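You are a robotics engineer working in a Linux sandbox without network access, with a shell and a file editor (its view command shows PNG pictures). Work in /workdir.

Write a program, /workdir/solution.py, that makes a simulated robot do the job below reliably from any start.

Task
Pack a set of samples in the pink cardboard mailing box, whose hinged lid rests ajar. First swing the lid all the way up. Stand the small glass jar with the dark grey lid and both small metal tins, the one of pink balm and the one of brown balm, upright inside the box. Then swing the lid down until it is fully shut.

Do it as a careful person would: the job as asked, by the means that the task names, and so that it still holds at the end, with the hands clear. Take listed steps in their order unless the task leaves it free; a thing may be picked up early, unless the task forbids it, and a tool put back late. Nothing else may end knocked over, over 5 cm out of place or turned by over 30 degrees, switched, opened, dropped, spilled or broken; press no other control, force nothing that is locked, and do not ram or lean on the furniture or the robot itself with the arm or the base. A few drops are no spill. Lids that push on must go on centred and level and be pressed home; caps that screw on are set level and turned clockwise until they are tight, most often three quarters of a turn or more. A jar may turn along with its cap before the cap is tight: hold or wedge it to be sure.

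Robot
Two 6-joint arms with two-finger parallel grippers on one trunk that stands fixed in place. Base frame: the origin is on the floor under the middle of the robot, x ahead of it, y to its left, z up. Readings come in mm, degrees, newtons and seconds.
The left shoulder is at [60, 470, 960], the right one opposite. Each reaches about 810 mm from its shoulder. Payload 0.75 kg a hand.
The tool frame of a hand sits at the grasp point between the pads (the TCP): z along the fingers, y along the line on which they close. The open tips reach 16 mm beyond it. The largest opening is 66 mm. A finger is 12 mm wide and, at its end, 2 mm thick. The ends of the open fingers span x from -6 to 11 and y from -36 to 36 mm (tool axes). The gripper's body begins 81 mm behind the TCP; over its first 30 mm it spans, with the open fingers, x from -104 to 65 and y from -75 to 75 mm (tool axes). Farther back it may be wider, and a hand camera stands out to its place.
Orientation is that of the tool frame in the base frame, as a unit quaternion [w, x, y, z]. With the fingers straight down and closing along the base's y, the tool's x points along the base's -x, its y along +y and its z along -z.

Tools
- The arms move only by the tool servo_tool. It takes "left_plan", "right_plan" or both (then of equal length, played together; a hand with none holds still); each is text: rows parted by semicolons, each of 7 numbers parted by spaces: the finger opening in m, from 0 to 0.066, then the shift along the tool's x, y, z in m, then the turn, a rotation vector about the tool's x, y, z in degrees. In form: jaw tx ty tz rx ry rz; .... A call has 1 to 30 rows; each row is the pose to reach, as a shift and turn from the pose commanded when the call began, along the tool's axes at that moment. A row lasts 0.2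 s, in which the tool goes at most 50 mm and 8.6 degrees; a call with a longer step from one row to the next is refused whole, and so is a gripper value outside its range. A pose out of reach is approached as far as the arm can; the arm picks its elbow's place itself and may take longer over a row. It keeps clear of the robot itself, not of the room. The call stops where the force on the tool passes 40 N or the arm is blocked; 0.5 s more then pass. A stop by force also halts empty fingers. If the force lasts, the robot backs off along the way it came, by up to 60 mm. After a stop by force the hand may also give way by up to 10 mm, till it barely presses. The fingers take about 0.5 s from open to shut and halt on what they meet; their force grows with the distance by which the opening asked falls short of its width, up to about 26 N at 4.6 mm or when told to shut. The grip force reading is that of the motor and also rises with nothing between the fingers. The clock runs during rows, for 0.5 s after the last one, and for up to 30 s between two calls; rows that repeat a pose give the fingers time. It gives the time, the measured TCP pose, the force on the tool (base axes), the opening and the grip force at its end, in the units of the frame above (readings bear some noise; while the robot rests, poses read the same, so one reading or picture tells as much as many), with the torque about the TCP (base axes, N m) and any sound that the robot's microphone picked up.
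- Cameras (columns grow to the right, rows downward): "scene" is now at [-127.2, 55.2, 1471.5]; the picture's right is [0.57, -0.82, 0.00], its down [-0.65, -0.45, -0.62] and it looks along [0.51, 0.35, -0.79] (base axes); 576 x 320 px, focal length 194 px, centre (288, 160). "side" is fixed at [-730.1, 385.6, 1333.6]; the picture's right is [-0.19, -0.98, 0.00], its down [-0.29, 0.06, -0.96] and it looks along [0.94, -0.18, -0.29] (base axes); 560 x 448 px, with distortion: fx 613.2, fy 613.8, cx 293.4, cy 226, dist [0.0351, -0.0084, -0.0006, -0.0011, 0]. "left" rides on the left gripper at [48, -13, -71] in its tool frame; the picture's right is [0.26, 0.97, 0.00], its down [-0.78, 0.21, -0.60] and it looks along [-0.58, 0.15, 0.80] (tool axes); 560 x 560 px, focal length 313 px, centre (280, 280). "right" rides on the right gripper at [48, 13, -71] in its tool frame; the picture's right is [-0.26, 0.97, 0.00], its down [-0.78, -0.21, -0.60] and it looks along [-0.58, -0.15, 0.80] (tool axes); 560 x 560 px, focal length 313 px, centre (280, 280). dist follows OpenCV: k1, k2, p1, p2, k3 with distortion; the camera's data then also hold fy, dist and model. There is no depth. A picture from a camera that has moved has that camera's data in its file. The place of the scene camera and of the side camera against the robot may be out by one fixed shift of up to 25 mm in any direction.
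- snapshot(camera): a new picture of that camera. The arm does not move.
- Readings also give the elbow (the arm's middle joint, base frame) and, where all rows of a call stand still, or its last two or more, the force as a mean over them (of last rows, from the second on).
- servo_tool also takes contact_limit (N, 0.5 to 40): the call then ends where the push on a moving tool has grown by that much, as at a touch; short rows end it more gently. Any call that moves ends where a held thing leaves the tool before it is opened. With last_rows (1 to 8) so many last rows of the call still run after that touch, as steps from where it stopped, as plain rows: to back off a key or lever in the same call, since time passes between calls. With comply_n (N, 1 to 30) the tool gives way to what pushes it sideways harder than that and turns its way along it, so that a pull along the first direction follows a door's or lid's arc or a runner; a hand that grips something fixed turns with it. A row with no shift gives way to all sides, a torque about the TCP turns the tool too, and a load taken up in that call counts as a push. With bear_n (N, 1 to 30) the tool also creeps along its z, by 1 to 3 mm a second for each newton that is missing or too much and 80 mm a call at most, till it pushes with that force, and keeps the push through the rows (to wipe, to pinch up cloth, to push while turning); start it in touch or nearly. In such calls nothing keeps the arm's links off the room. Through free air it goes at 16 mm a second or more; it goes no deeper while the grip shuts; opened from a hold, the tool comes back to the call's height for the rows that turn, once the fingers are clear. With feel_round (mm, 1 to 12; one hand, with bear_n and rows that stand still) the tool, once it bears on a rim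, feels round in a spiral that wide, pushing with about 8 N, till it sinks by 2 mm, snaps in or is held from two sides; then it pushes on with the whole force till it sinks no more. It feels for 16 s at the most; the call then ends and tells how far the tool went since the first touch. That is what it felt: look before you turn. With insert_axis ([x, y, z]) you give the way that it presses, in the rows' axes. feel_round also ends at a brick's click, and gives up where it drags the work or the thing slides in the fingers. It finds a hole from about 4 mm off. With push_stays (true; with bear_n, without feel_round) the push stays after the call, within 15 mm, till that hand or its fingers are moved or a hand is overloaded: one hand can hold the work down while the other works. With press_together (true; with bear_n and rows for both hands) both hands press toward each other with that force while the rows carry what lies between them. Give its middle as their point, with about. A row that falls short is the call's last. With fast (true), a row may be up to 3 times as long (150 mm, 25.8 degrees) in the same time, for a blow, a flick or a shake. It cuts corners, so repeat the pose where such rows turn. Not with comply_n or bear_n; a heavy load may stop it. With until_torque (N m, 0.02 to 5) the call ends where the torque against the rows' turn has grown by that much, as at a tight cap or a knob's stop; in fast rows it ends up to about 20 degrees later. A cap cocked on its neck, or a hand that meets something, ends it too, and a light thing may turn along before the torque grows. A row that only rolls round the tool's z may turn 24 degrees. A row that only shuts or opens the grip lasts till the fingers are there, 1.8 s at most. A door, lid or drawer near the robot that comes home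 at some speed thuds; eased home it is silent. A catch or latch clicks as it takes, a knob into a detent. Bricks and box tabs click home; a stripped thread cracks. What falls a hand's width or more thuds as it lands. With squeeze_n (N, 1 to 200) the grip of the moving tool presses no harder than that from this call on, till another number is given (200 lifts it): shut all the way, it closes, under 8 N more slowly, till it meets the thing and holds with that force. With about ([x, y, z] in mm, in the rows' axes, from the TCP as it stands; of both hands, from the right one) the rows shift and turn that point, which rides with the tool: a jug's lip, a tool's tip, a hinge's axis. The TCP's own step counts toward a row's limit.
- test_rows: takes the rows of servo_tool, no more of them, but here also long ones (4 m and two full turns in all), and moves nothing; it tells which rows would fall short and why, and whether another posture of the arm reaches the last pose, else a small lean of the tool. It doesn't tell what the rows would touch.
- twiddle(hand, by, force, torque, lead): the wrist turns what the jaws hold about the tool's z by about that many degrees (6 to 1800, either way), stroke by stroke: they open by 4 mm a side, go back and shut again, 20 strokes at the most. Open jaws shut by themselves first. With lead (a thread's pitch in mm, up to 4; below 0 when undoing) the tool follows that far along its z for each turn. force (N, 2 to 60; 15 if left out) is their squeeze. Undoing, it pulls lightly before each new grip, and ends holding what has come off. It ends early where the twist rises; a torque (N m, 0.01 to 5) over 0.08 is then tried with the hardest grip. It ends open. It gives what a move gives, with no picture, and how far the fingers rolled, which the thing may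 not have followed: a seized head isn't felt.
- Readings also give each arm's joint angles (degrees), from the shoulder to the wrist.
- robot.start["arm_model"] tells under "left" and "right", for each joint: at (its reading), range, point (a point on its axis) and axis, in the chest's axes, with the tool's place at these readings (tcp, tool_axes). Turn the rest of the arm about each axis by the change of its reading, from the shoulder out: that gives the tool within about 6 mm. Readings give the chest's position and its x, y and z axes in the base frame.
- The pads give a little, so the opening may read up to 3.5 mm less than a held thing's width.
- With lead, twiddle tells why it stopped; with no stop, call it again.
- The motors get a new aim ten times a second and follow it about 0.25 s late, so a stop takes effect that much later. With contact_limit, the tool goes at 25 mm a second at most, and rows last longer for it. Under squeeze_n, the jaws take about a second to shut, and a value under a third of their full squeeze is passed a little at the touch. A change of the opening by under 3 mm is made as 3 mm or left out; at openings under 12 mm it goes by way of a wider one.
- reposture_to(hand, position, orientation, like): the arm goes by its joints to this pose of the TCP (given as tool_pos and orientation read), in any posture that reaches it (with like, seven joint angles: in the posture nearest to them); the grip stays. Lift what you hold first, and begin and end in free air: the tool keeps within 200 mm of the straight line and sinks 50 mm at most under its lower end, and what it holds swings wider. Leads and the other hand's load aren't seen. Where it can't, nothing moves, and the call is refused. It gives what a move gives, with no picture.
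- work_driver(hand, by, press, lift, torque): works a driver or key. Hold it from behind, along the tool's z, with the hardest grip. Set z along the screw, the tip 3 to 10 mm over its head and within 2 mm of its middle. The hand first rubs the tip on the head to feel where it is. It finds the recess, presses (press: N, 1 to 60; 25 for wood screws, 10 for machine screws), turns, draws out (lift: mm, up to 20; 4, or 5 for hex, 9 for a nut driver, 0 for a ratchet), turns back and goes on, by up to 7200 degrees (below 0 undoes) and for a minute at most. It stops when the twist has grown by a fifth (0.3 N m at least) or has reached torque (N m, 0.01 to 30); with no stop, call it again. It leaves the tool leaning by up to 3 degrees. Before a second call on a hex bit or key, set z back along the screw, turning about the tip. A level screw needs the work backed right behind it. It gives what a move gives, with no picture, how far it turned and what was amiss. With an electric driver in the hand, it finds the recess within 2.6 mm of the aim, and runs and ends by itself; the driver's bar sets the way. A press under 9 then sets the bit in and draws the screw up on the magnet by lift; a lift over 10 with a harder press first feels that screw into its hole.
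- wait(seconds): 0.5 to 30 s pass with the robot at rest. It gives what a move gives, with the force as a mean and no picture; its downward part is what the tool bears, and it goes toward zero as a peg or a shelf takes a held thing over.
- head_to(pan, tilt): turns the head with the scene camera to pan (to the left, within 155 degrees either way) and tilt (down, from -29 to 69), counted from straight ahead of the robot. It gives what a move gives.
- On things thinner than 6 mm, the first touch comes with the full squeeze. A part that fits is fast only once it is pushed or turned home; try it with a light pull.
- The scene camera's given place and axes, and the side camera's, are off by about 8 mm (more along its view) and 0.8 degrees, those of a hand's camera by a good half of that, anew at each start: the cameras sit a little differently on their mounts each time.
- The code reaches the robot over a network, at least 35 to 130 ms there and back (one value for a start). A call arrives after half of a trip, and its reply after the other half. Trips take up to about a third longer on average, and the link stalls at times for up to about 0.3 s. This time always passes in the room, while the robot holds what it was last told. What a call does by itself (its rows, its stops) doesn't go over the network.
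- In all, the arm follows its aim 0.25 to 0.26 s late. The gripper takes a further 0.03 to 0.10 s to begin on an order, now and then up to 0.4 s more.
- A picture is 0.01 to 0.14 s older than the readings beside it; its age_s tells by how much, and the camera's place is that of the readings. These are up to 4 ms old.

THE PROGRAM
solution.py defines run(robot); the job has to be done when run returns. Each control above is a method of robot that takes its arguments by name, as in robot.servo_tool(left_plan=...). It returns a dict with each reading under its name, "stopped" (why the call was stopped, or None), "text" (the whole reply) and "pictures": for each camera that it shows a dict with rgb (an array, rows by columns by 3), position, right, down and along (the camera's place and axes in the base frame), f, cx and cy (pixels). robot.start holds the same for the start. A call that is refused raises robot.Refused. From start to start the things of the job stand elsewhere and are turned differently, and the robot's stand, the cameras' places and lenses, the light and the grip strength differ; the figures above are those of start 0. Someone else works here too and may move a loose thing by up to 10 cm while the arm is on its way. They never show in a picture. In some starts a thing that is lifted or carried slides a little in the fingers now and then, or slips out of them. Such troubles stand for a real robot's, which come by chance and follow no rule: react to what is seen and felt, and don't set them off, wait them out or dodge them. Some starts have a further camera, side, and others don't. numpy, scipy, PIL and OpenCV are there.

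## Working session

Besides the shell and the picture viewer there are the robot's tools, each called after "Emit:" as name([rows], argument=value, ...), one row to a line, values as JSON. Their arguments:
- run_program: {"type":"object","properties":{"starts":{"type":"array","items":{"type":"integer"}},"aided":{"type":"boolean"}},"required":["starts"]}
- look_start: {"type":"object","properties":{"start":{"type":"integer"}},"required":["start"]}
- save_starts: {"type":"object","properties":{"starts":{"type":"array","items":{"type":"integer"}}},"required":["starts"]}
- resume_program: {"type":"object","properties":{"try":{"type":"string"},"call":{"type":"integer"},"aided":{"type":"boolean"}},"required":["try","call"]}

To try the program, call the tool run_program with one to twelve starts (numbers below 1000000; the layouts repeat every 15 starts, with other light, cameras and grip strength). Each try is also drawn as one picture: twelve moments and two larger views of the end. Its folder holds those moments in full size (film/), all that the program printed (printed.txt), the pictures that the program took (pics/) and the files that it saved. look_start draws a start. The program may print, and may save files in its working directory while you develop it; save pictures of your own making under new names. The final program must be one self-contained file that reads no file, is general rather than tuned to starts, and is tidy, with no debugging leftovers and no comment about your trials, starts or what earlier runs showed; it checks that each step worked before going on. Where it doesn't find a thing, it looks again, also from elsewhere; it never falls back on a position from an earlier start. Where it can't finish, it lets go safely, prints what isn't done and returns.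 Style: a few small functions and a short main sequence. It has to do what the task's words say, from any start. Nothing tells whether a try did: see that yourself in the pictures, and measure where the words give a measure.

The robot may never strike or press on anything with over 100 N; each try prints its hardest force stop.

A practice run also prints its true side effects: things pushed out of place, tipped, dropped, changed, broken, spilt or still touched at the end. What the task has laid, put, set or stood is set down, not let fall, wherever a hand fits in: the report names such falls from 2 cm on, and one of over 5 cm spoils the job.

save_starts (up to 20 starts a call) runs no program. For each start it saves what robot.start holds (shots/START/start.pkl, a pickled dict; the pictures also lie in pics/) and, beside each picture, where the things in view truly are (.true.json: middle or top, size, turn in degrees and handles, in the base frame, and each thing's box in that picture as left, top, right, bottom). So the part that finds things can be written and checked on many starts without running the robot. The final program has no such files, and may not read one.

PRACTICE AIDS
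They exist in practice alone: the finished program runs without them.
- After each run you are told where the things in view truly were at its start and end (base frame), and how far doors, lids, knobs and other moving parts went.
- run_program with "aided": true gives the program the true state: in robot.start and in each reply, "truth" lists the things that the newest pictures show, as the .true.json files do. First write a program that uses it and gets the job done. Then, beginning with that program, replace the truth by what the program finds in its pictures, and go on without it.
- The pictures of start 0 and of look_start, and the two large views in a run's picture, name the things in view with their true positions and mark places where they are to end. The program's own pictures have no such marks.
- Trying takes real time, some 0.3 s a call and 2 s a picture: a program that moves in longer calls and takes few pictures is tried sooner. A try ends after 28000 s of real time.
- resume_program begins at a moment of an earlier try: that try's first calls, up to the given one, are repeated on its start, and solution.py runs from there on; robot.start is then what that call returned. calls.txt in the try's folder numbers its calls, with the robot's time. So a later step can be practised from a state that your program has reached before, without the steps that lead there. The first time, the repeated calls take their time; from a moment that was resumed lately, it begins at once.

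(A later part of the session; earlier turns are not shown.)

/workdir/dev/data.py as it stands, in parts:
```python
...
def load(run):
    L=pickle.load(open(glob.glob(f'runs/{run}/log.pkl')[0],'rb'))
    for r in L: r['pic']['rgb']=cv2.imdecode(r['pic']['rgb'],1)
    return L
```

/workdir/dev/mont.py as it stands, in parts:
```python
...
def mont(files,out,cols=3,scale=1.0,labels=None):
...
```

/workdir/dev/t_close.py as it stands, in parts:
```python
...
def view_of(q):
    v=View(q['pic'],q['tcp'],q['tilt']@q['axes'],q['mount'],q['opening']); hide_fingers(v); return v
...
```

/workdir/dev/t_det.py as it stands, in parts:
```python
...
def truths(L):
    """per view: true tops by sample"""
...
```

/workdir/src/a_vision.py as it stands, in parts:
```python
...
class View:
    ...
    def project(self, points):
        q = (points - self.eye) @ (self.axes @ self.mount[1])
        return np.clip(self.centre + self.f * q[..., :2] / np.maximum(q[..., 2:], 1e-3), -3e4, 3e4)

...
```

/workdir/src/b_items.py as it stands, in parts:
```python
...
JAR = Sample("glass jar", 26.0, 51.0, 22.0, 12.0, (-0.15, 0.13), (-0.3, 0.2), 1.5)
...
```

```bash
cd /workdir && cat src/a_vision.py src/b_items.py
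```

```text
import copy
import math
from contextlib import suppress
from dataclasses import dataclass, replace

import cv2
import numpy as np
from scipy.optimize import least_squares
from scipy.spatial import cKDTree
from scipy.spatial.transform import Rotation, Slerp

# Lengths are in mm and angles in degrees, in the base frame unless said otherwise.
UP = np.array([0.0, 0.0, 1.0])
TABLE_Z = 750.0
BOX_SIZE = np.array([130.0, 190.0, 60.0])       # front to hinge, along the hinge, height
LID_SIZE = np.array([142.0, 190.0, 3.0])
HINGE = np.array([65.0, 0.0, 62.0])             # from the middle of the box's underside
WALL = 3.0
LID_OPEN = 130.0
LID_ANGLES = (0.0, 30.0, 65.0, 100.0, LID_OPEN)
OPEN = 66.0


def turn(*vector):
    """Rotation matrix of a rotation vector."""
    return Rotation.from_rotvec(vector, degrees=True).as_matrix()


def unit(v):
    return v / (np.linalg.norm(v, axis=-1, keepdims=True) + 1e-9)


def circle(radius, count):
    a = np.arange(count) * 2 * np.pi / count
    return radius * np.stack([np.cos(a), np.sin(a), 0 * a], 1)


def along(a, b, count):
    """Points spread between a and b, and the direction of the line at each."""
    share = (np.arange(count)[:, None] + 0.5) / count
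    return a + share * (b - a), np.tile(unit(b - a), (count, 1))


# ---------------------------------------------------------------- pictures

def sample(image, uv, outside=0.0):
    flat = uv.reshape(-1, uv.shape[-2], 2).astype(np.float32)
    values = cv2.remap(image, flat[..., 0], flat[..., 1], cv2.INTER_LINEAR,
                       borderMode=cv2.BORDER_CONSTANT, borderValue=(outside,) * 3)
    return values.reshape(uv.shape[:-1] + image.shape[2:])


class View:
    """A hand picture, with the camera's place and maps of what the picture shows."""

    def __init__(self, picture, tcp, axes, mount, opening):
        self.f, self.centre = picture["f"], np.array([picture["cx"], picture["cy"]]) - 0.5
        self.tcp, self.axes, self.mount, self.opening = tcp, axes, mount, opening
        log = np.log(cv2.GaussianBlur(picture["rgb"].astype(np.float32), (0, 0), 0.8) + 12)
        self.light = log[..., 1].copy()
        red, yellow = log[..., 0] - log[..., 1], log[..., 1] - log[..., 2]
        pale = (self.light > np.median(self.light)) & (np.abs(red) < 0.13)
        self.red = red - (np.median(red[pale]) if pale.mean() > 0.05 else 0.03)
        self.yellow = yellow - (np.median(yellow[pale]) if pale.mean() > 0.05 else 0.08)
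        self.pink = np.clip(self.red - 0.5 * np.maximum(self.yellow, 0), -0.03, 0.3)
        self.clear = np.ones_like(self.light)
        self.clear[:3], self.clear[-3:], self.clear[:, :3], self.clear[:, -3:] = 0, 0, 0, 0

    @property
    def eye(self):
        return self.tcp + self.axes @ self.mount[0]

    def project(self, points):
        q = (points - self.eye) @ (self.axes @ self.mount[1])
        return np.clip(self.centre + self.f * q[..., :2] / np.maximum(q[..., 2:], 1e-3), -3e4, 3e4)

    def rays(self, uv):
        return np.insert((uv - self.centre) / self.f, 2, 1, axis=-1) @ (self.axes @ self.mount[1]).T

    def on_plane(self, uv, height):
        """The points at this height that the pixels show."""
        rays = self.rays(uv)
        return self.eye + rays * (height - self.eye[2]) / np.minimum(rays[..., 2:], -0.01)

    def outline(self, points, tangents):
        """Pixels of points on a curve, and the curve's normals there."""
        uv = self.project(points)
        t = unit(self.project(points + 0.1 * tangents) - uv)
        return uv, np.stack([t[:, 1], -t[:, 0]], 1)

    def changed(self, **parts):
        other = copy.copy(self)
        vars(other).update(parts)
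        return other

    def hide(self, points):
        """Leaves out the part of the picture that a convex body covers."""
        hull = cv2.convexHull(np.round(self.project(points)).astype(np.int32))
        cv2.fillConvexPoly(self.clear, hull, 0)
        cv2.polylines(self.clear, [hull], True, 0, 11)


def edge_offsets(view, image, uv, normals, reach, least):
    """How far along each normal the image rises most steeply, and whether it does so at all."""
    steps = np.arange(-reach - 1.5, reach + 2, 0.5)
    line = uv[:, None] + steps[:, None] * normals[:, None]
    aside = normals[:, None, ::-1] * [1.2, -1.2]
    profile = sum(sample(image, line + k * aside) for k in (-1, 0, 1)) / 3
    rise = (profile[:, 4:] - profile[:, :-4]) * (sample(view.clear, line)[:, 2:-2] > 0.99)
    steps, rows = steps[2:-2], np.arange(len(uv))
    best = (rise * (1 - 0.5 * (steps / reach) ** 2))[:, 1:-1].argmax(1) + 1
    before, peak, after = rise[rows, best - 1], rise[rows, best], rise[rows, best + 1]
    shift = np.clip((before - after) / np.minimum(before - 2 * peak + after, -1e-6), -2, 2) / 4
    return steps[best] + shift, peak > least


def fit_edges(view, image, model, guess, spread, reaches, least):
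    """Bends model(x) -> (pixels, normals, shown) onto the image's edges, x staying near guess.

    Returns x, the share of the shown points that lie on an edge, and how many are shown."""
    guess, stiffness = np.array(guess, float), np.array(spread, float) ** -2
    x = guess.copy()
    for reach in reaches:
        uv, normals, shown = model(x)
        shown = shown & (sample(view.clear, uv) > 0.99)
        offset, found = edge_offsets(view, image, uv, normals, reach, least)
        slope = np.stack([((model(x + d)[0] - uv) * normals).sum(1) / 0.02
                          for d in 0.02 * np.eye(len(x))], 1)
        step = np.zeros(len(x))
        for scale in (reach, reach / 2, reach / 3, reach / 3):
            weight = 0.4 * (shown & found) / (1 + ((offset - slope @ step) / scale) ** 2) ** 2
            step = np.linalg.solve((slope.T * weight) @ slope + np.diag(stiffness),
                                   slope.T @ (weight * offset) + stiffness * (guess - x))
        x += step
    on_edge = shown & found & (np.abs(offset - slope @ step) < reach / 2)
    return x, on_edge.sum() / max(shown.sum(), 1), int(shown.sum())


# ---------------------------------------------------------------- the fingers in the picture

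def finger_corners(side, opening):
    """The finger's outline as its camera sees it, from root to tip to root (tool frame)."""
    corners = np.array([[18.2, 19.5, -25.6], [10.1, 2.2, 14.4], [10.1, -0.05, 14.4],
                        [0.5, -0.15, 14.2], [-23.3, 6.5, -50.8]])
    return (corners + [0, opening / 2, 0]) * [1, side, 1]


def hide_fingers(view):
    for side in (-1, 1):
        corners = finger_corners(side, view.opening)
        roots = corners[[1, 3]] + 1.6 * (corners[[0, 4]] - corners[[1, 3]])
        view.hide(np.vstack([corners, roots]) @ view.axes.T + view.tcp)


def fit_mount(view):
    """Where the camera truly sits on the hand, from the outline of the open fingers."""
    lines = []
    for side in (-1, 1):
        c = finger_corners(side, view.opening)
        lines += [along(*c[[i, i + 1][::-side]], n) for i, n in ((0, 24), (2, 8), (3, 24))]
    points, tangents = (np.vstack(part) for part in zip(*lines))
    on_hand = view.changed(tcp=np.zeros(3), axes=np.eye(3))

    def mount(x):
        return view.mount[0] + x[:3], view.mount[1] @ turn(*x[3:])

    def model(x):
        return *on_hand.changed(mount=mount(x)).outline(points, tangents), True

    def contrast(shift):
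        uv, normals, _ = model(np.r_[shift, 0, 0, 0])
        inner, outer = sample(view.light, np.stack([uv - 4 * normals, uv + 4 * normals]), 4.0)
        return np.clip(outer - inner, 0, 0.6).mean()

    shifts = np.mgrid[-12:13:2, -12:13:2, -15:16:3].reshape(3, -1).T
    guess = np.r_[max(shifts, key=contrast), 0, 0, 0]
    x, quality, _ = fit_edges(view, view.light, model, guess, [4, 4, 4, 0.3, 0.3, 0.3],
                              (10, 6, 4, 3), 0.1)
    return mount(x), quality


# ---------------------------------------------------------------- the box

@dataclass
class Box:
    foot: np.ndarray        # middle of the underside
    yaw: float              # direction from the front wall to the hinge
    lid: float              # 0 is shut

    def point(self, local):
        return self.foot + np.asarray(local) @ turn(0, 0, self.yaw).T

    def local(self, point):
        return (point - self.foot) @ turn(0, 0, self.yaw)

    def on_arc(self, angle, radius, sideways=0.0):
        return self.point(HINGE + turn(0, angle, 0) @ [-radius, sideways, 0])

    def blocks(self):
        """The body and the lid, each as middle, axes and half size."""
        axes = turn(0, 0, self.yaw)
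        return [(self.foot + UP * BOX_SIZE[2] / 2, axes, BOX_SIZE / 2),
                (self.on_arc(self.lid, LID_SIZE[0] / 2), axes @ turn(0, self.lid, 0), LID_SIZE / 2)]

    def edges(self):
        """Points along all edges of body and lid, and the edges' directions."""
        parts = [(middle + (BLOCK_EDGES[0] * half) @ axes.T, BLOCK_EDGES[1] @ axes.T)
                 for middle, axes, half in self.blocks()]
        keep = np.r_[BLOCK_EDGES[1][:, 2] >= 0, BLOCK_EDGES[1][:, 2] == 0]
        return [np.vstack(part)[keep] for part in zip(*parts)]

    def surface(self):
        """Points on the inner rim and on the lid."""
        grid = np.mgrid[-1:1:23j, -1:1:33j, 1:2].reshape(3, -1).T
        (body, body_axes, body_half), (lid, lid_axes, lid_half) = self.blocks()
        rim = grid[np.abs(grid[:, :2]).max(1) > 0.999] * (body_half - [WALL, WALL, 0])
        return np.vstack([body + rim @ body_axes.T, lid + (grid[::2] * lid_half) @ lid_axes.T])

    def holds(self, point):
        return bool((np.abs(self.local(point)[:2]) < BOX_SIZE[:2] / 2 - 12).all())

    def hit_by(self, eye, rays):
        hit = False
        for middle, axes, half in self.blocks():
            start, way = (eye - middle) @ axes, rays @ axes + 1e-9
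            a, b = (-half - start) / way, (half - start) / way
            hit = hit | (np.maximum(np.minimum(a, b).max(-1), 0) < np.maximum(a, b).min(-1))
        return hit

    def outline(self, view):
        """Pixels of the edges, normals into the box, and which of them are on its silhouette."""
        uv, normals = view.outline(*self.edges())
        hits = self.hit_by(view.eye, view.rays(uv + np.reshape([0.5, 5, -0.5, -5], (4, 1, 1)) * normals))
        ahead, behind = hits[0] | hits[1], hits[2] | hits[3]
        return uv, normals * np.where(ahead, 1, -1)[:, None], ahead != behind


BLOCK_EDGES = [np.vstack(part) for part in zip(*(
    along(np.roll([-1.0, a, b], axis), np.roll([1.0, a, b], axis), (20, 28, 8)[axis])
    for axis in range(3) for a in (-1, 1) for b in (-1, 1)))]


def search_box(view, guess, span, yaws, lids):
    """The place near guess where the box's silhouette has most pink inside and least outside."""
    pink = cv2.GaussianBlur(np.clip(view.pink / 0.08 - 0.4, 0, 1), (0, 0), 2)
    step = max(span / 12, 4)
    ticks = np.arange(-span, span + 1, step)
    shifts = np.stack(np.meshgrid(ticks, ticks, [0]), -1).reshape(-1, 1, 3)
    best, best_score = guess, -1
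    for box in (replace(guess, yaw=yaw, lid=lid) for yaw in yaws for lid in lids):
        _, normals, shown = box.outline(view)
        uv = view.project(box.edges()[0][shown][::2] + shifts)
        across = normals[shown][::2] * 0.9 * step * view.f / np.linalg.norm(view.eye - box.foot)
        seen = sample(view.clear, uv + across) * sample(view.clear, uv - across)
        score = (seen * (sample(pink, uv + across) - sample(pink, uv - across))).mean(1)
        if score.max() > best_score:
            best, best_score = replace(box, foot=box.foot + shifts[score.argmax(), 0]), score.max()
    return best


def fit_box(view, guess, lid_spread=10.0, tilt_spread=2.5):
    """The box and the hand's true tilt that fit the picture, how well, and on how many points."""
    def unpack(x):
        return Box(x[:3], x[3], x[4]), turn(x[5], x[6], 0)

    def model(x):
        box, tilt = unpack(x)
        return box.outline(view.changed(axes=tilt @ view.axes))

    x, quality, count = fit_edges(view, view.pink, model, [*guess.foot, guess.yaw, guess.lid, 0, 0],
                                  [30, 30, 10, 8, lid_spread, tilt_spread, tilt_spread],
                                  (20, 14, 10, 7, 5, 4, 3), 0.025)
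    return *unpack(x), quality, count


def pink_cover(view, box, tilt):
    """How many more pink pixels than others the box would cover."""
    uv = np.dstack(np.meshgrid(*(np.arange(0, size, 4) for size in view.pink.shape[::-1])))
    covered = box.hit_by(view.eye, view.rays(uv) @ tilt.T) * view.clear[::4, ::4]
    return (covered * np.clip(view.pink[::4, ::4] / 0.04 - 1, -1, 1)).sum()


def rough_box(view, guess):
    return search_box(view, guess, 240, range(-30, 31, 10), LID_ANGLES)


def locate_box(view, guess):
    """The box in the view, near guess or further off, and the hand's tilt; None if it isn't there."""
    fits = [fit_box(view, search_box(view, start, 28, start.yaw + np.arange(-6, 7, 3), [lid]))
            for start in (guess, rough_box(view, guess)) for lid in LID_ANGLES]
    box, tilt, quality, count = max(fits, key=lambda fit: fit[2] * pink_cover(view, *fit[:2]))
    dbg('box', box.foot, '%.1f %.1f q%.2f n%d' % (box.yaw, box.lid, quality, count), Rotation.from_matrix(tilt).as_rotvec(degrees=True), ['%.0f:%.2f:%d' % (f[0].lid, f[2], pink_cover(view, *f[:2])) for f in fits[:len(LID_ANGLES)]])  # DEV
    return (box, tilt) if quality > 0.7 and count > 40 else None


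# ---------------------------------------------------------------- the samples

@dataclass(frozen=True)
class Sample:
    name: str
    radius: float
    height: float
    face: float             # radius of the dark circle on top: the lid, or the tin's mouth
    skirt: float            # how far that dark part runs down the side
    red: tuple              # ranges of that part's colour
    yellow: tuple
    tint: float             # how much redness counts as brightness in telling it from what is around

    def has_colour(self, view, points):
        red, yellow = (np.median(sample(hue, view.project(points + DISC * self.face)), -1)
                       for hue in (view.red, view.yellow))
        return (self.red[0] < red) & (red < self.red[1]) & (self.yellow[0] < yellow) & (yellow < self.yellow[1])

    def rim(self, top):
        return top + RING[::2] * self.radius


JAR = Sample("glass jar", 26.0, 51.0, 22.0, 12.0, (-0.15, 0.13), (-0.3, 0.2), 1.5)
PINK_TIN = Sample("tin of pink balm", 21.0, 42.0, 19.0, 0.0, (0.2, 1.0), (-0.5, -0.04), -1.5)
BROWN_TIN = Sample("tin of brown balm", 21.0, 42.0, 19.0, 0.0, (0.2, 1.0), (-0.04, 0.5), -1.5)
SAMPLES = (JAR, PINK_TIN, BROWN_TIN)
RING = circle(1.0, 48)
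DISC = np.vstack([circle(0.3, 4), circle(0.6, 7)])


def fit_face(view, image, thing, guess):
    """The middle of a standing sample's top near guess, how well it fits, and on how many points."""
    def model(x):
        tilted = view.changed(axes=turn(x[3], x[4], 0) @ view.axes)
        near_side = RING @ (tilted.eye - x[:3]) > thing.face
        points = x[:3] + thing.face * RING - thing.skirt * near_side[:, None] * UP
        uv, normals = tilted.outline(points, np.cross(UP, RING))
        return uv, -normals, True

    size = thing.face * view.f / np.linalg.norm(view.eye - guess)
    reaches = np.maximum(np.round(size * np.array([0.3, 0.2, 0.12, 0.09])), 3)
    x, quality, count = fit_edges(view, image, model, [*guess, 0, 0], [20, 20, 12, 1, 1], reaches, 0.08)
    return x[:3], quality, count


def find_sample(view, thing, near, span):
    """The middle of a standing sample's top within span of near; None if the view shows none."""
    ticks = np.arange(-span, span + 1, max(span / 70, 2))
    tops = near + np.stack(np.meshgrid(ticks, ticks, [0]), -1).reshape(-1, 1, 3)
    tops = tops[thing.has_colour(view, tops)]
    if not len(tops):
        return None
    image = view.light + thing.tint * view.red
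    inner, outer = (view.project(tops + RING[::2] * (thing.face + d)) for d in (-4, 2))
    contrast = np.clip(sample(image, outer) - sample(image, inner), -0.1, 0.4)
    score = (contrast * sample(view.clear, inner) * sample(view.clear, outer)).mean(1)
    for _ in range(3):
        guess = tops[score.argmax(), 0]
        top, quality, count = fit_face(view, image, thing, guess)
        SEEN.append((top, quality, count, score.max(), thing.has_colour(view, top)))  # DEV
        if quality > 0.8 and count > 28 and abs(top[2] - near[2]) < 22 and thing.has_colour(view, top):
            return top
        score[np.linalg.norm(tops[:, 0] - guess, axis=1) < thing.face] = -1
    return None
SEEN = []  # DEV


# ---------------------------------------------------------------- what else stands on the table

def match_corners(a, b):
    """For each corner that both views show: the two eyes and the two rays to it."""
    square = np.float32([[200, 60], [360, 60], [360, 220], [200, 220]])
    warp = cv2.getPerspectiveTransform(square, np.float32(b.project(a.on_plane(square, TABLE_Z + 60))))
    first, second = (np.uint8(np.clip(128 + 150 * (v.light - cv2.GaussianBlur(v.light, (0, 0), 12)), 0, 255))
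                     for v in (a, b))
    second = cv2.warpPerspective(second, warp, first.shape[::-1], flags=cv2.INTER_LINEAR | cv2.WARP_INVERSE_MAP)
    here = cv2.goodFeaturesToTrack(first, 600, 0.01, 4, mask=cv2.erode(np.uint8(a.clear), np.ones((9, 9))))
    there = cv2.calcOpticalFlowPyrLK(first, second, here, None, winSize=(13, 13), maxLevel=2)[0]
    back, _, error = cv2.calcOpticalFlowPyrLK(second, first, there, None, winSize=(13, 13), maxLevel=2)
    here, there = here[:, 0], cv2.perspectiveTransform(there, warp)[:, 0]
    good = (np.linalg.norm(back[:, 0] - here, axis=1) < 0.7) & (sample(b.clear, there) > 0.99) & (error[:, 0] < 20)
    return np.stack(np.broadcast_arrays(a.eye, b.eye, unit(a.rays(here)), unit(b.rays(there))), 1)[good]


def cross_rays(matches, tilt):
    """Where each pair of rays meets, by how much they miss, and whether they meet nearby."""
    eye, base = matches[:, 0], matches[:, 1] - matches[:, 0]
    first, second = matches[:, 2] @ tilt.T, matches[:, 3] @ tilt.T
    normal = np.cross(first, second)
    sine = np.linalg.norm(normal, axis=1) + 1e-9
    depth = (np.cross(base, second) * normal).sum(1) / sine ** 2
    return eye + first * depth[:, None], (normal * base).sum(1) / sine, (100 < depth) & (depth < 400) & (sine > 0.08)


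def find_clutter(views):
    """Points on the things that a row of views shows, and the hand's true tilt in that row."""
    matches = np.vstack([match_corners(*pair[::way]) for pair in zip(views, views[1:]) for way in (1, -1)])
    _, miss, nearby = cross_rays(matches, np.eye(3))
    matches = matches[nearby & (np.abs(miss) < 8)]
    pitch, yaw = least_squares(lambda x: np.r_[cross_rays(matches, turn(x[0], 0, x[1]))[1], x / 3], np.zeros(2),
                               loss="cauchy", f_scale=0.7).x
    tilt = turn(pitch, 0, yaw)
    points, miss, _ = cross_rays(matches, tilt)
    points = points[np.abs(miss) < 2]
    return points[cKDTree(points).query(points, 4)[0][:, -1] < 9], tilt
```

```bash
cd /workdir && cat src/d_arm.py src/e_job.py
```

```text
# ---------------------------------------------------------------- an arm

class Trouble(Exception):
    """A step did not go as planned."""


def tool(heading=0.0, lean=0.0):
    """Tool axes with the fingers down, then leaning forward; the camera looks along heading."""
    return turn(0, 0, heading) @ turn(0, -lean, 0) @ np.diag([-1.0, 1.0, -1.0])


def angle_between(a, b):
    return np.degrees(Rotation.from_matrix(a.T @ b).magnitude())


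def heading_of(vector):
    return math.degrees(math.atan2(vector[1], vector[0]))


def spread_poses(poses, speed):
    """One pose for each 0.2 s along the path, with a gentle start and end."""
    points, axes = np.array([p for p, _ in poses]), [a for _, a in poses]
    lengths = [max(np.linalg.norm(points[i + 1] - points[i]), 5 * angle_between(*axes[i:i + 2]), 0.01)
               for i in range(len(poses) - 1)]
    marks = np.r_[0, np.cumsum(lengths)]
    share = np.linspace(0, 1, math.ceil(marks[-1] / (0.2 * speed)) + 2)[1:]
    at = np.minimum(marks[-1] * share ** 2 * (3 - 2 * share), marks[-1])
    return list(zip(np.stack([np.interp(at, marks, c) for c in points.T], 1),
                    Slerp(marks, Rotation.from_matrix(axes))(at).as_matrix()))


class Arm:
    JOINTS = [0, 1, 3, 4, 5, 6]
    # How far friction leaves each joint from its command, after it has moved up and down.
    LAG = np.array([[-0.2, -0.1, -0.1, -0.15, -0.2, -0.25], [0.2, 1.6, 1.0, 0.15, 0.25, 0.2]])

    def __init__(self, robot, hand):
        self.robot, self.hand, self.side = robot, hand, 1 if hand == "left" else -1
        model, chest = robot.start["arm_model"][hand], np.array(robot.start["chest position"])
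        self.zero, self.limits, self.pivots, self.hinges = (
            np.array(model[key])[self.JOINTS] for key in ("at", "range", "point", "axis"))
        self.pivots, self.hinges = self.pivots + chest, unit(self.hinges)
        self.zero_pose = model["tcp"] + chest, np.transpose(model["tool_axes"])
        self.shoulder, self.lag, self.jaw = self.pivots[1], self.LAG.copy(), OPEN
        self.read(robot.start)
        self.command = self.tcp, self.axes
        picture = robot.start["pictures"][hand]
        camera = np.stack([picture[key] for key in ("right", "down", "along")], 1)
        self.given_mount = self.axes.T @ (picture["position"] - self.tcp), self.axes.T @ camera
        self.mount, self.backdrops, self.tilt = self.given_mount, [], np.eye(3)

    def read(self, reply):
        self.tcp = np.array(reply[self.hand + "_tool_pos"], float)
        self.axes = Rotation.from_quat(np.roll(reply[self.hand + "_orientation"], -1)).as_matrix()
        self.joints = np.array(reply[self.hand + "_joint angles"])[self.JOINTS]
        self.opening = reply[self.hand + "_grip_width"]

    def forward(self, joints):
        """The tool's place and axes at these joint angles, and the arm's Jacobian."""
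        turns = Rotation.from_rotvec(self.hinges * (joints - self.zero)[:, None], degrees=True).as_matrix()
        axes, shift, hinges, pivots = np.eye(3), np.zeros(3), [], []
        for hinge, pivot, step in zip(self.hinges, self.pivots, turns):
            hinges.append(axes @ hinge)
            pivots.append(axes @ pivot + shift)
            axes, shift = axes @ step, axes @ (pivot - step @ pivot) + shift
        tcp = axes @ self.zero_pose[0] + shift
        return tcp, axes @ self.zero_pose[1], np.hstack([np.cross(hinges, tcp - pivots), hinges]).T

    def inverse(self, tcp, axes, joints):
        """Joint angles for a pose, found from the given ones on; None if it is out of reach."""
        for _ in range(40):
            place, turned, jacobian = self.forward(joints)
            error = np.r_[tcp - place, Rotation.from_matrix(axes @ turned.T).as_rotvec()]
            if np.abs(error[:3]).max() < 0.02 and np.abs(error[3:]).max() < 2e-4:
                return joints
            step = np.degrees(np.linalg.lstsq(jacobian, error, rcond=None)[0])
            joints = np.clip(joints + step * min(1, 20 / np.abs(step).max()), *self.limits.T)
        return None

    def reaches(self, tcp, axes):
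        """Whether the wrist can get to this pose with the elbow still a little bent."""
        upper, fore = np.linalg.norm(self.pivots[[2, 4]] - self.pivots[[1, 2]], axis=1)
        wrist = tcp - axes[:, 2] * np.linalg.norm(self.zero_pose[0] - self.pivots[4])
        return np.linalg.norm(wrist - self.shoulder) < upper + fore - 20

    def within_reach(self, tcp, axes):
        """The place itself, or the nearest one at its height toward the shoulder that the arm reaches."""
        inward = unit((self.shoulder - tcp) * [1, 1, 0])
        return next((tcp + d * inward for d in range(0, 500, 5) if self.reaches(tcp + d * inward, axes)), tcp)

    def settle(self):
        """Commands the arm to where it is, so that later rows start from a known pose."""
        self.command = self.tcp, self.axes
        quaternion = np.roll(Rotation.from_matrix(self.axes).as_quat(), 1)
        with suppress(self.robot.Refused):
            self.read(self.robot.reposture_to(hand=self.hand, position=self.tcp.tolist(),
                                              orientation=quaternion.tolist()))

    def play(self, commands):
        for first in range(0, len(commands), 30):
            (tcp, axes), part = self.command, commands[first:first + 30]
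            rows = [np.r_[self.jaw / 1000, axes.T @ (p - tcp) / 1000,
                          Rotation.from_matrix(axes.T @ a).as_rotvec(degrees=True)] for p, a in part]
            plan = ";".join(" ".join(f"{value:.5f}" for value in row) for row in rows)
            reply = self.robot.servo_tool(**{self.hand + "_plan": plan})
            self.read(reply)
            self.command = part[-1]
            if reply["stopped"]:
                self.settle()
                raise Trouble(f"the {self.hand} arm was stopped: {reply['stopped']}")

    def move(self, *poses, speed=110.0, pressing=False):
        """Moves through (place, axes) poses, leading each joint by what friction holds back."""
        begin = joints = self.inverse(self.tcp, self.axes, self.joints)
        lag, commands = joints - self.inverse(*self.command, joints), [self.command]
        for pose in spread_poses([(self.tcp, self.axes), *poses], speed):
            before, joints = joints, self.inverse(*pose, joints)
            if joints is None:
                raise Trouble(f"the {self.hand} arm cannot reach {np.round(pose[0])}")
            lag = np.clip(lag - 10 * (joints - before), *self.lag)
            command = self.forward(joints - lag)[:2]
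            if (np.linalg.norm(command[0] - commands[-1][0]) > 48
                    or angle_between(command[1], commands[-1][1]) > 8.3):
                commands += spread_poses([commands[-1], command], 120)[:-1]
            commands.append(command)
        self.play(commands[1:] + commands[-1:])
        if not pressing:
            ended = self.inverse(self.tcp, self.axes, self.joints)
            for edge, way in enumerate((1, -1)):
                moved = (way * (ended - begin) > 0.2) & (lag == self.lag[edge])
                seen = np.clip(ended - joints + lag, self.LAG[edge] - 0.8, self.LAG[edge] + 0.8)
                self.lag[edge, moved] = seen[moved]
            self.lag.sort(axis=0)

    def grip(self, opening):
        self.jaw = opening
        self.play([self.command] * 2)

    def look(self):
        """A picture from the hand, with the fingers left out; the first few also place the camera."""
        picture = self.robot.snapshot(camera=self.hand)["pictures"][self.hand]
        view = View(picture, self.tcp, self.tilt @ self.axes, self.given_mount, self.opening)
        if self.opening > OPEN - 1 and len(self.backdrops) < 6:
            self.backdrops.append(view.light)
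            mount, quality = fit_mount(view.changed(light=np.mean(self.backdrops, 0)))
            if quality > 0.6:
                self.mount = mount
        view.mount = self.mount
        hide_fingers(view)
        return view


# ---------------------------------------------------------------- room for the hand

GRIP_HEIGHT = 26.0                          # where the pads hold a sample, above its foot
PAD_MIDDLE = np.array([2.0, 0.0, 0.0])      # in the tool frame
LOOK_Z = TABLE_Z + 255


@dataclass
class Scene:
    box: Box
    tops: dict              # the middle of the top of each sample that was seen standing
    clutter: np.ndarray

    def obstacles(self, but):
        """Points that fill the space under all that stands about, save one sample."""
        points = np.vstack([self.clutter, self.box.surface(),
                            *(thing.rim(top) for thing, top in self.tops.items() if thing != but)])
        points = (points[:, None] - np.arange(0, 300, 10)[:, None] * UP).reshape(-1, 3)
        return points[points[:, 2] > TABLE_Z + 15]


def hand_gap(points, pose, jaw):
    """About how far the hand, and the space behind it, stays from the points."""
    x, y, z = ((points - pose[0]) @ pose[1]).T
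    y, back = np.abs(y), 14.4 - z
    finger = [-back, jaw / 2 - y, 0.92 * (y - jaw / 2 - 2.2 - 0.43 * back), y - 75,
              x - 10 - 0.2 * back, 0.94 * (0.5 - 0.37 * back - x)]
    rail = [z + 81, y - 75, np.abs(x) - 35]
    camera = [z + 62, y - 28, x - 65, 32 - x]
    bracket = [z + 75 - 0.25 * x, y - 30, -104 - x, x]
    return min(np.max(part, 0).min() for part in (finger, rail, camera, bracket))


def sample_gap(points, thing, foot):
    """How far a sample standing on foot, and the space above it, stays from the points."""
    return np.maximum(np.linalg.norm((points - foot)[:, :2], axis=1) - thing.radius, foot[2] - points[:, 2]).min()


def grip_pose(foot, axes, back=0.0):
    """The pose that holds a sample standing on foot, or that pose drawn back along the fingers."""
    return foot + GRIP_HEIGHT * UP - axes @ (PAD_MIDDLE + [0, 0, back]), axes


def choose_pose(arm, foot, leans, yaw, jaw, obstacles):
    """The axes with most room for the hand at a sample's place, with their lean and that room."""
    near = obstacles[np.linalg.norm((obstacles - foot)[:, :2], axis=1) < 260]
    outward, options = heading_of(foot - arm.shoulder), []
    for heading in yaw + np.arange(-180, 180, 15):
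        for lean in leans:
            tcp, axes = grip_pose(foot, tool(heading, lean))
            if (abs(heading - outward) < 100 and angle_between(arm.axes, axes) < 160
                    and arm.reaches(tcp + 110 * UP, axes) and arm.reaches(tcp, axes)):
                room = hand_gap(near, (tcp, axes), jaw)
                cost = 0.2 * lean + 4 * (lean > 15) + 0.02 * abs(heading - yaw + 90)
                options.append((min(room, 22) - cost, axes, lean, room))
    return max(options, key=lambda option: option[0], default=(0, None, 0, -99))[1:]


def choose_place(arm, thing, feet, lean, yaw, obstacles):
    """The foot and axes with most room to set the sample down, early feet first; None if all are tight."""
    ranked = sorted(((min(sample_gap(obstacles, thing, foot), 12) - 0.02 * rank, rank)
                     for rank, foot in enumerate(feet)), reverse=True)
    options = []
    for score, rank in ranked[:20]:
        axes, _, room = choose_pose(arm, feet[rank], [lean], yaw, release_opening(thing), obstacles)
        if room > 3 and sample_gap(obstacles, thing, feet[rank]) > 3:
            options.append((score + min(room, 8), feet[rank], axes))
    return max(options, key=lambda option: option[0])[1:] if options else None


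def release_opening(thing):
    return min(2 * thing.radius + 16, OPEN)


def travel(arm, goal, obstacles, held=None):
    """Goes up, then across to above goal, as low as is clear for the hand and what it holds."""
    path = spread_poses([(arm.tcp, arm.axes), goal], 100)

    def clear(height):
        poses = [(np.r_[p[:2], height], axes) for p, axes in path]
        return all(hand_gap(obstacles, pose, OPEN) > 15 and
                   (not held or sample_gap(obstacles, held, pose[0] - GRIP_HEIGHT * UP) > 22) for pose in poses)

    height = next((z for z in np.arange(goal[0][2], LOOK_Z, 8) if clear(z)), LOOK_Z)
    if arm.tcp[2] < height:
        arm.move((np.r_[arm.tcp[:2], height], arm.axes), speed=70)
    if held:
        check_grip(arm, held)
    arm.move((np.r_[goal[0][:2], height], goal[1]))


def go_high(arm, tcp, axes):
    """Rises clear of everything, nearer to the shoulder where the reach asks for it, and goes to a high pose."""
    if arm.tcp[2] < TABLE_Z + 170:
        arm.move((np.r_[arm.tcp[:2], TABLE_Z + 130], arm.axes),
                 (arm.within_reach(np.r_[arm.tcp[:2], TABLE_Z + 210], arm.axes), arm.axes))
    arm.move((arm.within_reach(tcp, axes), axes), speed=150)


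# ---------------------------------------------------------------- looking

def find_box(arm, guess):
    """Measures the box from its left side, looking from elsewhere until it shows."""
    detours = [(-45, -20), (40, -35), (0, -170), (0, 170), (120, 0), (0, -330), (120, 200), (120, -200)]
    detour = (0, 0)
    for _ in range(12):
        go_high(arm, np.r_[guess.point([detour[0] - 10, detour[1] + 135, 0])[:2], LOOK_Z], tool(guess.yaw - 80, 20))
        view = arm.look()
        found = locate_box(view, guess)
        if found and np.linalg.norm(found[0].foot - guess.foot) < 35 and np.linalg.norm(detour) < 80:
            arm.tilt = found[1] @ arm.tilt
            return found[0], view.changed(axes=found[1] @ view.axes)
        if not (found or detours):
            break
        guess, detour = (found[0], (0, 0)) if found else (guess, detours.pop(0))
    raise Trouble("the box is not to be seen")


def sweep(arm, start):
    """Views of the table from start on to the right, as far as the arm reaches."""
    views, axes = [], tool(-80, 20)
    for y in np.arange(start[1], start[1] - 900, -40):
        if arm.reaches(np.r_[start[0], y, LOOK_Z], axes):
            go_high(arm, np.r_[start[0], y, LOOK_Z], axes)
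            views.append(arm.look())
    return views


def spot_samples(views):
    """The top of each sample that the views show standing: of its sightings, the most central one."""
    tops = {}
    for thing in SAMPLES:
        middles = [view.on_plane(np.array([280.0, 130.0]), TABLE_Z + thing.height) for view in views]
        seen = [find_sample(view, thing, middle, 200) for view, middle in zip(views, middles)]
        seen = np.array([top for top in seen if top is not None])
        if len(seen):
            tops[thing] = seen[np.linalg.norm(seen - seen[:, None], axis=2).sum(1).argmin()]
    return tops


def survey(arm, box, packed):
    """Finds the samples and what stands about them, along further lanes while one is missing."""
    tops, clutter = dict(packed), []
    for lane in ((-15, 20), (-50, 330), (110, 330)):
        views = sweep(arm, box.foot + [*lane, 0])
        if len(views) > 2:
            points, tilt = find_clutter(views)
            tops = spot_samples([view.changed(axes=tilt @ view.axes) for view in views]) | tops
            clutter.append(points)
        if len(tops) == len(SAMPLES):
            break
    points = np.vstack(clutter)
    own = (np.abs(box.local(points)[:, :2]) < BOX_SIZE[:2] / 2 + 20).all(1)
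    for thing, top in tops.items():
        own |= (np.linalg.norm((points - top)[:, :2], axis=1) < thing.radius + 16) & (points[:, 2] < top[2] + 25)
    dbg('survey', {t.name[-10:]: p.round() for t, p in tops.items()}, len(points), Rotation.from_matrix(tilt).as_rotvec(degrees=True))  # DEV
    return Scene(box, tops, points[~own])


# ---------------------------------------------------------------- the samples' way into the box

def check_grip(arm, thing):
    if not 30 < arm.opening < 2 * thing.radius + 4:
        raise Trouble(f"the {thing.name} is not in the fingers")


def pick(arm, thing, top, axes, obstacles):
    """Closes in on the sample, looking again at each step, and grips it. Returns where it stood."""
    foot = np.r_[top[:2], TABLE_Z]
    travel(arm, grip_pose(foot, axes, 140), obstacles)
    for back, span in ((140, 28), (68, 16), (24, 10)):
        arm.move(grip_pose(foot, axes, back), speed=70)
        top = find_sample(arm.look(), thing, foot + thing.height * UP, span)
        dbg('pick', back, None if top is None else top - foot - thing.height * UP)  # DEV
        if top is not None and np.linalg.norm((top - foot)[:2]) < 1.5 * span:
            foot = top - thing.height * UP
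        elif back > 30:
            raise Trouble(f"the {thing.name} is not where it was")
    arm.move(grip_pose(foot, axes), speed=40)
    arm.grip(0)
    check_grip(arm, thing)
    return np.r_[foot[:2], arm.tcp[2] - GRIP_HEIGHT]


def set_down(arm, thing, foot, axes):
    """Lowers the held sample until it is borne, lets go and lifts the hand off it."""
    tcp = grip_pose(foot, axes)[0]
    arm.move((tcp + 32 * UP, axes), speed=60, pressing=True)
    if arm.tcp[2] > tcp[2] + 46:
        raise Trouble(f"the {thing.name} met something on its way down")
    for depth in (6, 12, 18):
        arm.move((tcp - depth * UP, axes), speed=30, pressing=True)
        if arm.tcp[2] > tcp[2] - depth + 5:
            break
    arm.move((arm.tcp, arm.axes), pressing=True)
    arm.grip(release_opening(thing))
    arm.move((arm.tcp + 70 * UP, axes), speed=50)
    arm.jaw = OPEN


def fetch(arm, scene, thing, vacated):
    """Takes the sample into the box, or to a vacated place if it can only be gripped aslant."""
    box, obstacles, top = scene.box, scene.obstacles(but=thing), scene.tops[thing]
    axes, lean, room = choose_pose(arm, np.r_[top[:2], TABLE_Z], (0, 8, 15, 25, 35, 45), box.yaw, OPEN, obstacles)
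    slots = [box.point([x, y, WALL]) for y in range(66, -67, -3) for x in (0, -10, 10)]
    inside = choose_place(arm, thing, slots, lean, box.yaw, obstacles)
    place = inside or choose_place(arm, thing, vacated, lean, box.yaw, obstacles)
    dbg('plan', thing.name, 'lean', lean, 'room %.0f' % room, 'inside', bool(inside), place and box.local(place[0]))  # DEV
    if room < 0 or not place:
        raise Trouble(f"there is no room to move the {thing.name}")
    stood = pick(arm, thing, top, axes, obstacles)
    foot = np.r_[place[0][:2], stood[2] + (WALL if inside else 0)]
    travel(arm, grip_pose(foot, place[1]), obstacles, thing)
    check_grip(arm, thing)
    arm.look()  # DEV
    set_down(arm, thing, foot, place[1])
    if inside:
        vacated.append(stood)


def pack(arm, box):
    """Brings in one sample after the other until all are seen standing in the box."""
    vacated, failures = [], dict.fromkeys(SAMPLES, 0)
    for _ in range(12):
        box, view = find_box(arm, box)
        packed = {thing: top for thing, top in spot_samples([view]).items() if box.holds(top)}
        dbg('packed', {t.name[-10:]: box.local(p).round() for t, p in packed.items()})  # DEV
        scene = survey(arm, box, packed) if len(packed) < len(SAMPLES) else Scene(box, packed, None)
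        missing = [thing for thing in SAMPLES if thing not in scene.tops or not box.holds(scene.tops[thing])]
        if not missing:
            return box
        standing = [thing for thing in missing if thing in scene.tops and failures[thing] < 5]
        if not standing:
            break
        thing = min(standing, key=lambda t: failures[t] // 2)
        try:
            fetch(arm, scene, thing, vacated)
        except Trouble as trouble:
            print("Trying again:", trouble)
            failures[thing] += 1
            arm.move((arm.tcp + 50 * UP, arm.axes))
            arm.grip(OPEN)
    raise Trouble("not standing in the box: " + ", ".join(thing.name for thing in missing))


# ---------------------------------------------------------------- the lid

def open_lid(arm, box):
    """Slips the shut fingertips under the lid and pushes it along its arc to the stop."""
    axes = tool(box.yaw, 45)

    def fingertips(angle, radius):
        return box.on_arc(angle, radius, 10) - 16 * axes[:, 2], axes

    below = max(box.lid - 15, 14)
    arm.jaw = 0
    arm.move(fingertips(max(below, 40), 240), fingertips(below, 175))
    arm.move(fingertips(below, 120), speed=50)
    arm.move(*(fingertips(a, 120) for a in np.linspace(below, LID_OPEN + 3, 24)), speed=70, pressing=True)
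    arm.move(fingertips(110, 120), fingertips(90, 190))
    arm.grip(OPEN)


def shut_lid(arm, box):
    """Straddles the lid's edge, pulls the lid over with the far finger and presses it down."""
    axes = tool(box.yaw - 90)
    while not arm.reaches(box.point(HINGE + [80, 0, 160]), axes) and axes[2, 2] < -0.95:
        axes = turn(*box.point([0, -4, 0]) - box.foot) @ axes
    finger = axes @ [0, OPEN / 2, 16]

    def far_finger(angle):
        tip = box.on_arc(angle, LID_SIZE[0]) - 24 * UP if angle > 90 else box.on_arc(angle, 118)
        return tip - finger, axes

    first = min(box.lid, LID_OPEN) + 14 * (box.lid < 100)
    above = far_finger(first)[0] + box.point([24, 0, 0]) - box.foot
    arm.move((np.r_[above[:2], box.foot[2] + 235], axes))
    arm.move((above, axes), speed=70)
    arm.move(*(far_finger(a) for a in np.linspace(first, 15, 24)), speed=70, pressing=True)
    arm.move(far_finger(6), far_finger(-3), speed=15, pressing=True)
    arm.move((arm.tcp + 60 * UP, axes), speed=60)


def swing_lid(arm, box, swing, goal):
    """Swings the lid until it is seen at the goal angle."""
    for _ in range(4):
        swing(arm, box)
        box, _ = find_box(arm, replace(box, lid=goal))
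        if abs(box.lid - goal) < 4:
            return box
    raise Trouble(f"the lid stands at {box.lid:.0f} degrees")


def park(arm):
    """Takes an arm that isn't needed to a high place ahead of its shoulder."""
    rest = arm.shoulder + [220, 0, 130]
    arm.move((np.r_[rest[0], arm.tcp[1] - 60 * (arm.tcp[1] > rest[1] + 60), rest[2] - 10], arm.axes), (rest, tool()))


def run(robot):
    arm = Arm(robot, "left")
    try:
        park(Arm(robot, "right"))
        arm.settle()
        box, _ = find_box(arm, rough_box(arm.look(), Box(np.r_[arm.tcp[:2], TABLE_Z], 0.0, 0.0)))
        box = swing_lid(arm, box, open_lid, LID_OPEN)
        box = pack(arm, box)
        swing_lid(arm, box, shut_lid, 0.0)
        print("Done")
    except Trouble as trouble:
        print("Not done:", trouble)
```

```bash
cd /workdir && cat dev/tail.py dev/d.sh dev/show.py dev/t_det.py dev/t_close.py dev/data.py; ls; ls tries 2>/dev/null | tail -30
```

```text
# ---- DEV TAIL
import pickle, time
np.set_printoptions(suppress=True, linewidth=200, precision=1)
LOG=[]; TRUE={}; LINES=[]
def dbg(*a): LINES.append(' '.join(str(x) for x in a))
class Spy:
    def __init__(s,r): s.r=r; s.start=r.start; s.Refused=r.Refused; s.n=0; s.seen={}; s.note(r.start)
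    def note(s,rep):
        for t in rep.get('truth',[]):
            n=t['name']
            if n=='balm tin':
                c=np.array(t['centre']); old=[k for k in TRUE if k.startswith('tin')]; both=[u for u in rep['truth'] if u['name']==n]
                if len(both)==2: n='tin%d'%both.index(t)
                else: n=min(old,key=lambda k:np.linalg.norm(TRUE[k][0]-c)) if len(old)==2 else None
                if n and len(both)<2 and np.linalg.norm(TRUE[n][0]-c)>60: n='one'
                if n is None: continue
            elif n=='pink mailer lid': TRUE['lid']=t['now']; continue
            elif n not in('pink mailer','sample jar'): continue
            v=(np.array(t['centre']),t.get('yaw'),t.get('tilt'))
            if n not in TRUE or np.abs(TRUE[n][0]-v[0]).max()>1.5 or abs(TRUE[n][2]-v[2])>3: dbg('      TRUE',n,*v); TRUE[n]=v
    def __getattr__(s,name):
        def call(**k):
            rep=getattr(s.r,name)(**k); s.n+=1; s.note(rep)
            if rep['stopped'] or 'heard' in rep['text']: dbg('   !! call',s.n,name,rep['stopped'],[l for l in rep['text'].split('\n') if 'heard' in l])
            s.last=rep; return rep
        return call
_move,_look=Arm.move,Arm.look
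def move(s,*p,**k):
    try: _move(s,*p,**k)
    finally: dbg('   #%d %s to'%(s.robot.n,s.hand[0]),p[-1][0],'h%.0f'%heading_of(np.cross(p[-1][1][:,1],UP)),'err',s.tcp-p[-1][0],'%.1f'%angle_between(s.axes,p[-1][1]),'w',s.opening,'lid',TRUE.get('lid'))
def look(s):
    v=_look(s); rep=s.robot.last; pic=dict(rep['pictures'][s.hand]); pic['rgb']=cv2.imencode('.png',pic['rgb'])[1]
    LOG.append(dict(n=s.robot.n,hand=s.hand,pic=pic,tcp=s.tcp,axes=s.axes,tilt=s.tilt,mount=s.mount,opening=s.opening,truth=rep.get('truth'),true=dict(TRUE))); dbg('   #%d look %d'%(s.robot.n,len(LOG)-1)); return v
Arm.move,Arm.look=move,look
_run=run
import builtins
def print(*a): dbg('PRINT',*a); builtins.print(*a)
def run(robot):
    try: _run(Spy(robot))
    finally:
        pickle.dump(LOG,open('log.pkl','wb')); open('dbg.txt','w').write('\n'.join(LINES)+'\n')
#!/bin/sh
# d.sh run [grep pattern]: compact log
grep -v "look\|1005\.* *\] h-[78]" runs/$1/dbg.txt | sed 's/  */ /g; s/\[ /[/g; s/array//g' | grep -E "${2:-.}" | cut -c1-${3:-130}
from data import *
L=load(sys.argv[1]); idx=[int(a) for a in sys.argv[4:]] or range(len(L))
mont([cv2.cvtColor(L[i]['pic']['rgb'],cv2.COLOR_RGB2BGR) for i in idx],'dev/m1.png',int(sys.argv[2]),float(sys.argv[3]),['%d %s %s'%(i,L[i]['hand'][0],L[i]['tcp'].round()) for i in idx])
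from t_close import *
from collections import Counter
def truths(L):
    """per view: true tops by sample"""
    out=[]; cur={}
    for q in L:
        tins=[np.array(t['centre']) for t in q['truth'] if t['name']=='balm tin']; jar=[np.array(t['centre']) for t in q['truth'] if t['name']=='sample jar']
        if jar: cur[JAR]=jar[0]+[0,0,27]
        if len(tins)==2:
            if PINK_TIN not in cur: first=int(tins[0][1]>tins[1][1])
            cur[PINK_TIN],cur[BROWN_TIN]=tins[first]+[0,0,21],tins[1-first]+[0,0,21]
        out.append(dict(cur))
    return out
if __name__=='__main__':
  C=Counter(); Q=[]
  for run in sys.argv[1:]:
    L=load(run)
    for i,(q,T) in enumerate(zip(L,truths(L))):
        if q['opening']<60 or len(T)<3: continue
        q.setdefault('tilt',np.eye(3)); v=view_of(q); close=q['tcp'][2]<950
        for th in SAMPLES:
            c=T[th]; uv=v.project(c+RING*th.face); vis=(sample(v.clear,uv)>.99).mean()>0.9 and unit(v.eye-c)[2]>(0.25 if close else 0.55) and q['true']['lid']>100
            if close and np.linalg.norm((c-q['tcp'])[:2])>30+100*np.hypot(*q['axes'][:2,2]): continue
            SEEN.clear(); p=find_sample(v,th,c+[5,-5,0],16) if close else find_sample(v,th,v.on_plane(np.array([280.,130]),750+th.height),200)
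            good=p is not None and np.linalg.norm((p-c)[:2])<35
            C[th.name[-10:],'close' if close else 'far','hit' if good else 'FALSE' if p is not None else 'MISS' if vis else 'none']+=1
            if good and close: Q.append(SEEN[-1][1])
            if (p is not None and not good) or (vis and not good): print(run,i,th.name[-10:],'close' if close else 'far','FALSE' if p is not None else 'miss',c.round(),[((s[0]-c).round().astype(int).tolist(),round(float(s[1]),2),s[2],round(float(s[3]),2),bool(s[4])) for s in (SEEN[-1:] if p is not None else SEEN[:1])])
  print(sorted((k,n) for k,n in C.items() if k[2]!='none')); print(np.sort(Q)[:12])
from data import *
src=open('solution.py').read(); exec(src[:src.index('# ---- DEV TAIL')]); dbg=print
np.set_printoptions(precision=2)
def view_of(q):
    v=View(q['pic'],q['tcp'],q['tilt']@q['axes'],q['mount'],q['opening']); hide_fingers(v); return v
if __name__=='__main__':
  L=load('008_start7'); ims=[]
  for i,th in((15,JAR),(16,JAR),(31,PINK_TIN),(45,PINK_TIN),(46,PINK_TIN),(79,BROWN_TIN)):
    q=L[i]; v=view_of(q); c=min((t['centre'] for t in q['truth'] if t['name'] in('sample jar','balm tin')),key=lambda c:np.linalg.norm(c-q['tcp'])); c=np.r_[c[:2],750+th.height]
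    print(i,find_sample(v,th,c,10))
    x,qu,n=fit_face(v,th,c); print(i,x-c,qu,n,th.has_colour(v,x),[np.median(sample(h,v.project(x+DISC*th.face))) for h in(v.red,v.yellow)])
    im=cv2.cvtColor(q['pic']['rgb'],cv2.COLOR_RGB2BGR); draw(im,v.project(x+RING*th.face)); ims.append(im[110:350,180:420])
  mont(ims,'dev/m1.png',6,1.1)
import pickle,sys,cv2,os,glob,numpy as np
sys.path[:0]=['dev','src']
from mont import mont
np.set_printoptions(suppress=True,linewidth=200,precision=1)
from scipy.spatial.transform import Rotation
def quat_R(q): return Rotation.from_quat([q[1],q[2],q[3],q[0]]).as_matrix()
NOM={'left':(np.array([47.96,-12.64,-70.5]),Rotation.from_matrix([[.2558,-.7761,-.5764],[.9667,.2054,.1524],[0,-.5962,.8028]]).as_matrix()),
     'right':(np.array([48.05,12.72,-70.37]),Rotation.from_matrix([[-.2567,-.7758,-.5764],[.9665,-.206,-.1531],[0,-.5964,.8027]]).as_matrix())}
def tool_of(pic,h):
    C=np.stack([pic['right'],pic['down'],pic['along']],1); R=Rotation.from_matrix(C@NOM[h][1].T).as_matrix(); return pic['position']-R@NOM[h][0],R
def draw(im,uv,col=(0,255,0)):
    for u in uv:
        if (abs(u)<2000).all(): cv2.circle(im,tuple(np.round(u*8).astype(int)),8,col,-1,cv2.LINE_AA,3)
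def load(run):
    L=pickle.load(open(glob.glob(f'runs/{run}/log.pkl')[0],'rb'))
    for r in L: r['pic']['rgb']=cv2.imdecode(r['pic']['rgb'],1)
    return L
__pycache__
build.sh
dev
pics
runs
shots
solution.py
src
start0
```

```bash
cd /workdir && cat > dev/t_jar.py <<'E'
from t_det import *
ims=[]
for run,idx in (('008_start7',(13,14,15,16,18,19,59,92)),('008_start1',(12,13,14,15,16,31,46,47))):
    L=load(run); T=truths(L)
    for i in idx:
        if i>=len(L): continue
        q=L[i]; v=view_of(q); c=T[i][JAR]; uv=v.project(c[None])[0]
        s=26*v.f/np.linalg.norm(v.eye-c)*2.2
        M=np.float32([[110/s,0,110-uv[0]*110/s],[0,110/s,110-uv[1]*110/s]])
        ims.append(cv2.warpAffine(cv2.cvtColor(q['pic']['rgb'],cv2.COLOR_RGB2BGR),M,(220,220),flags=cv2.INTER_CUBIC))
mont(ims,'dev/m1.png',6,1.0)
E
python dev/t_jar.py
```

```text
(no output)
```

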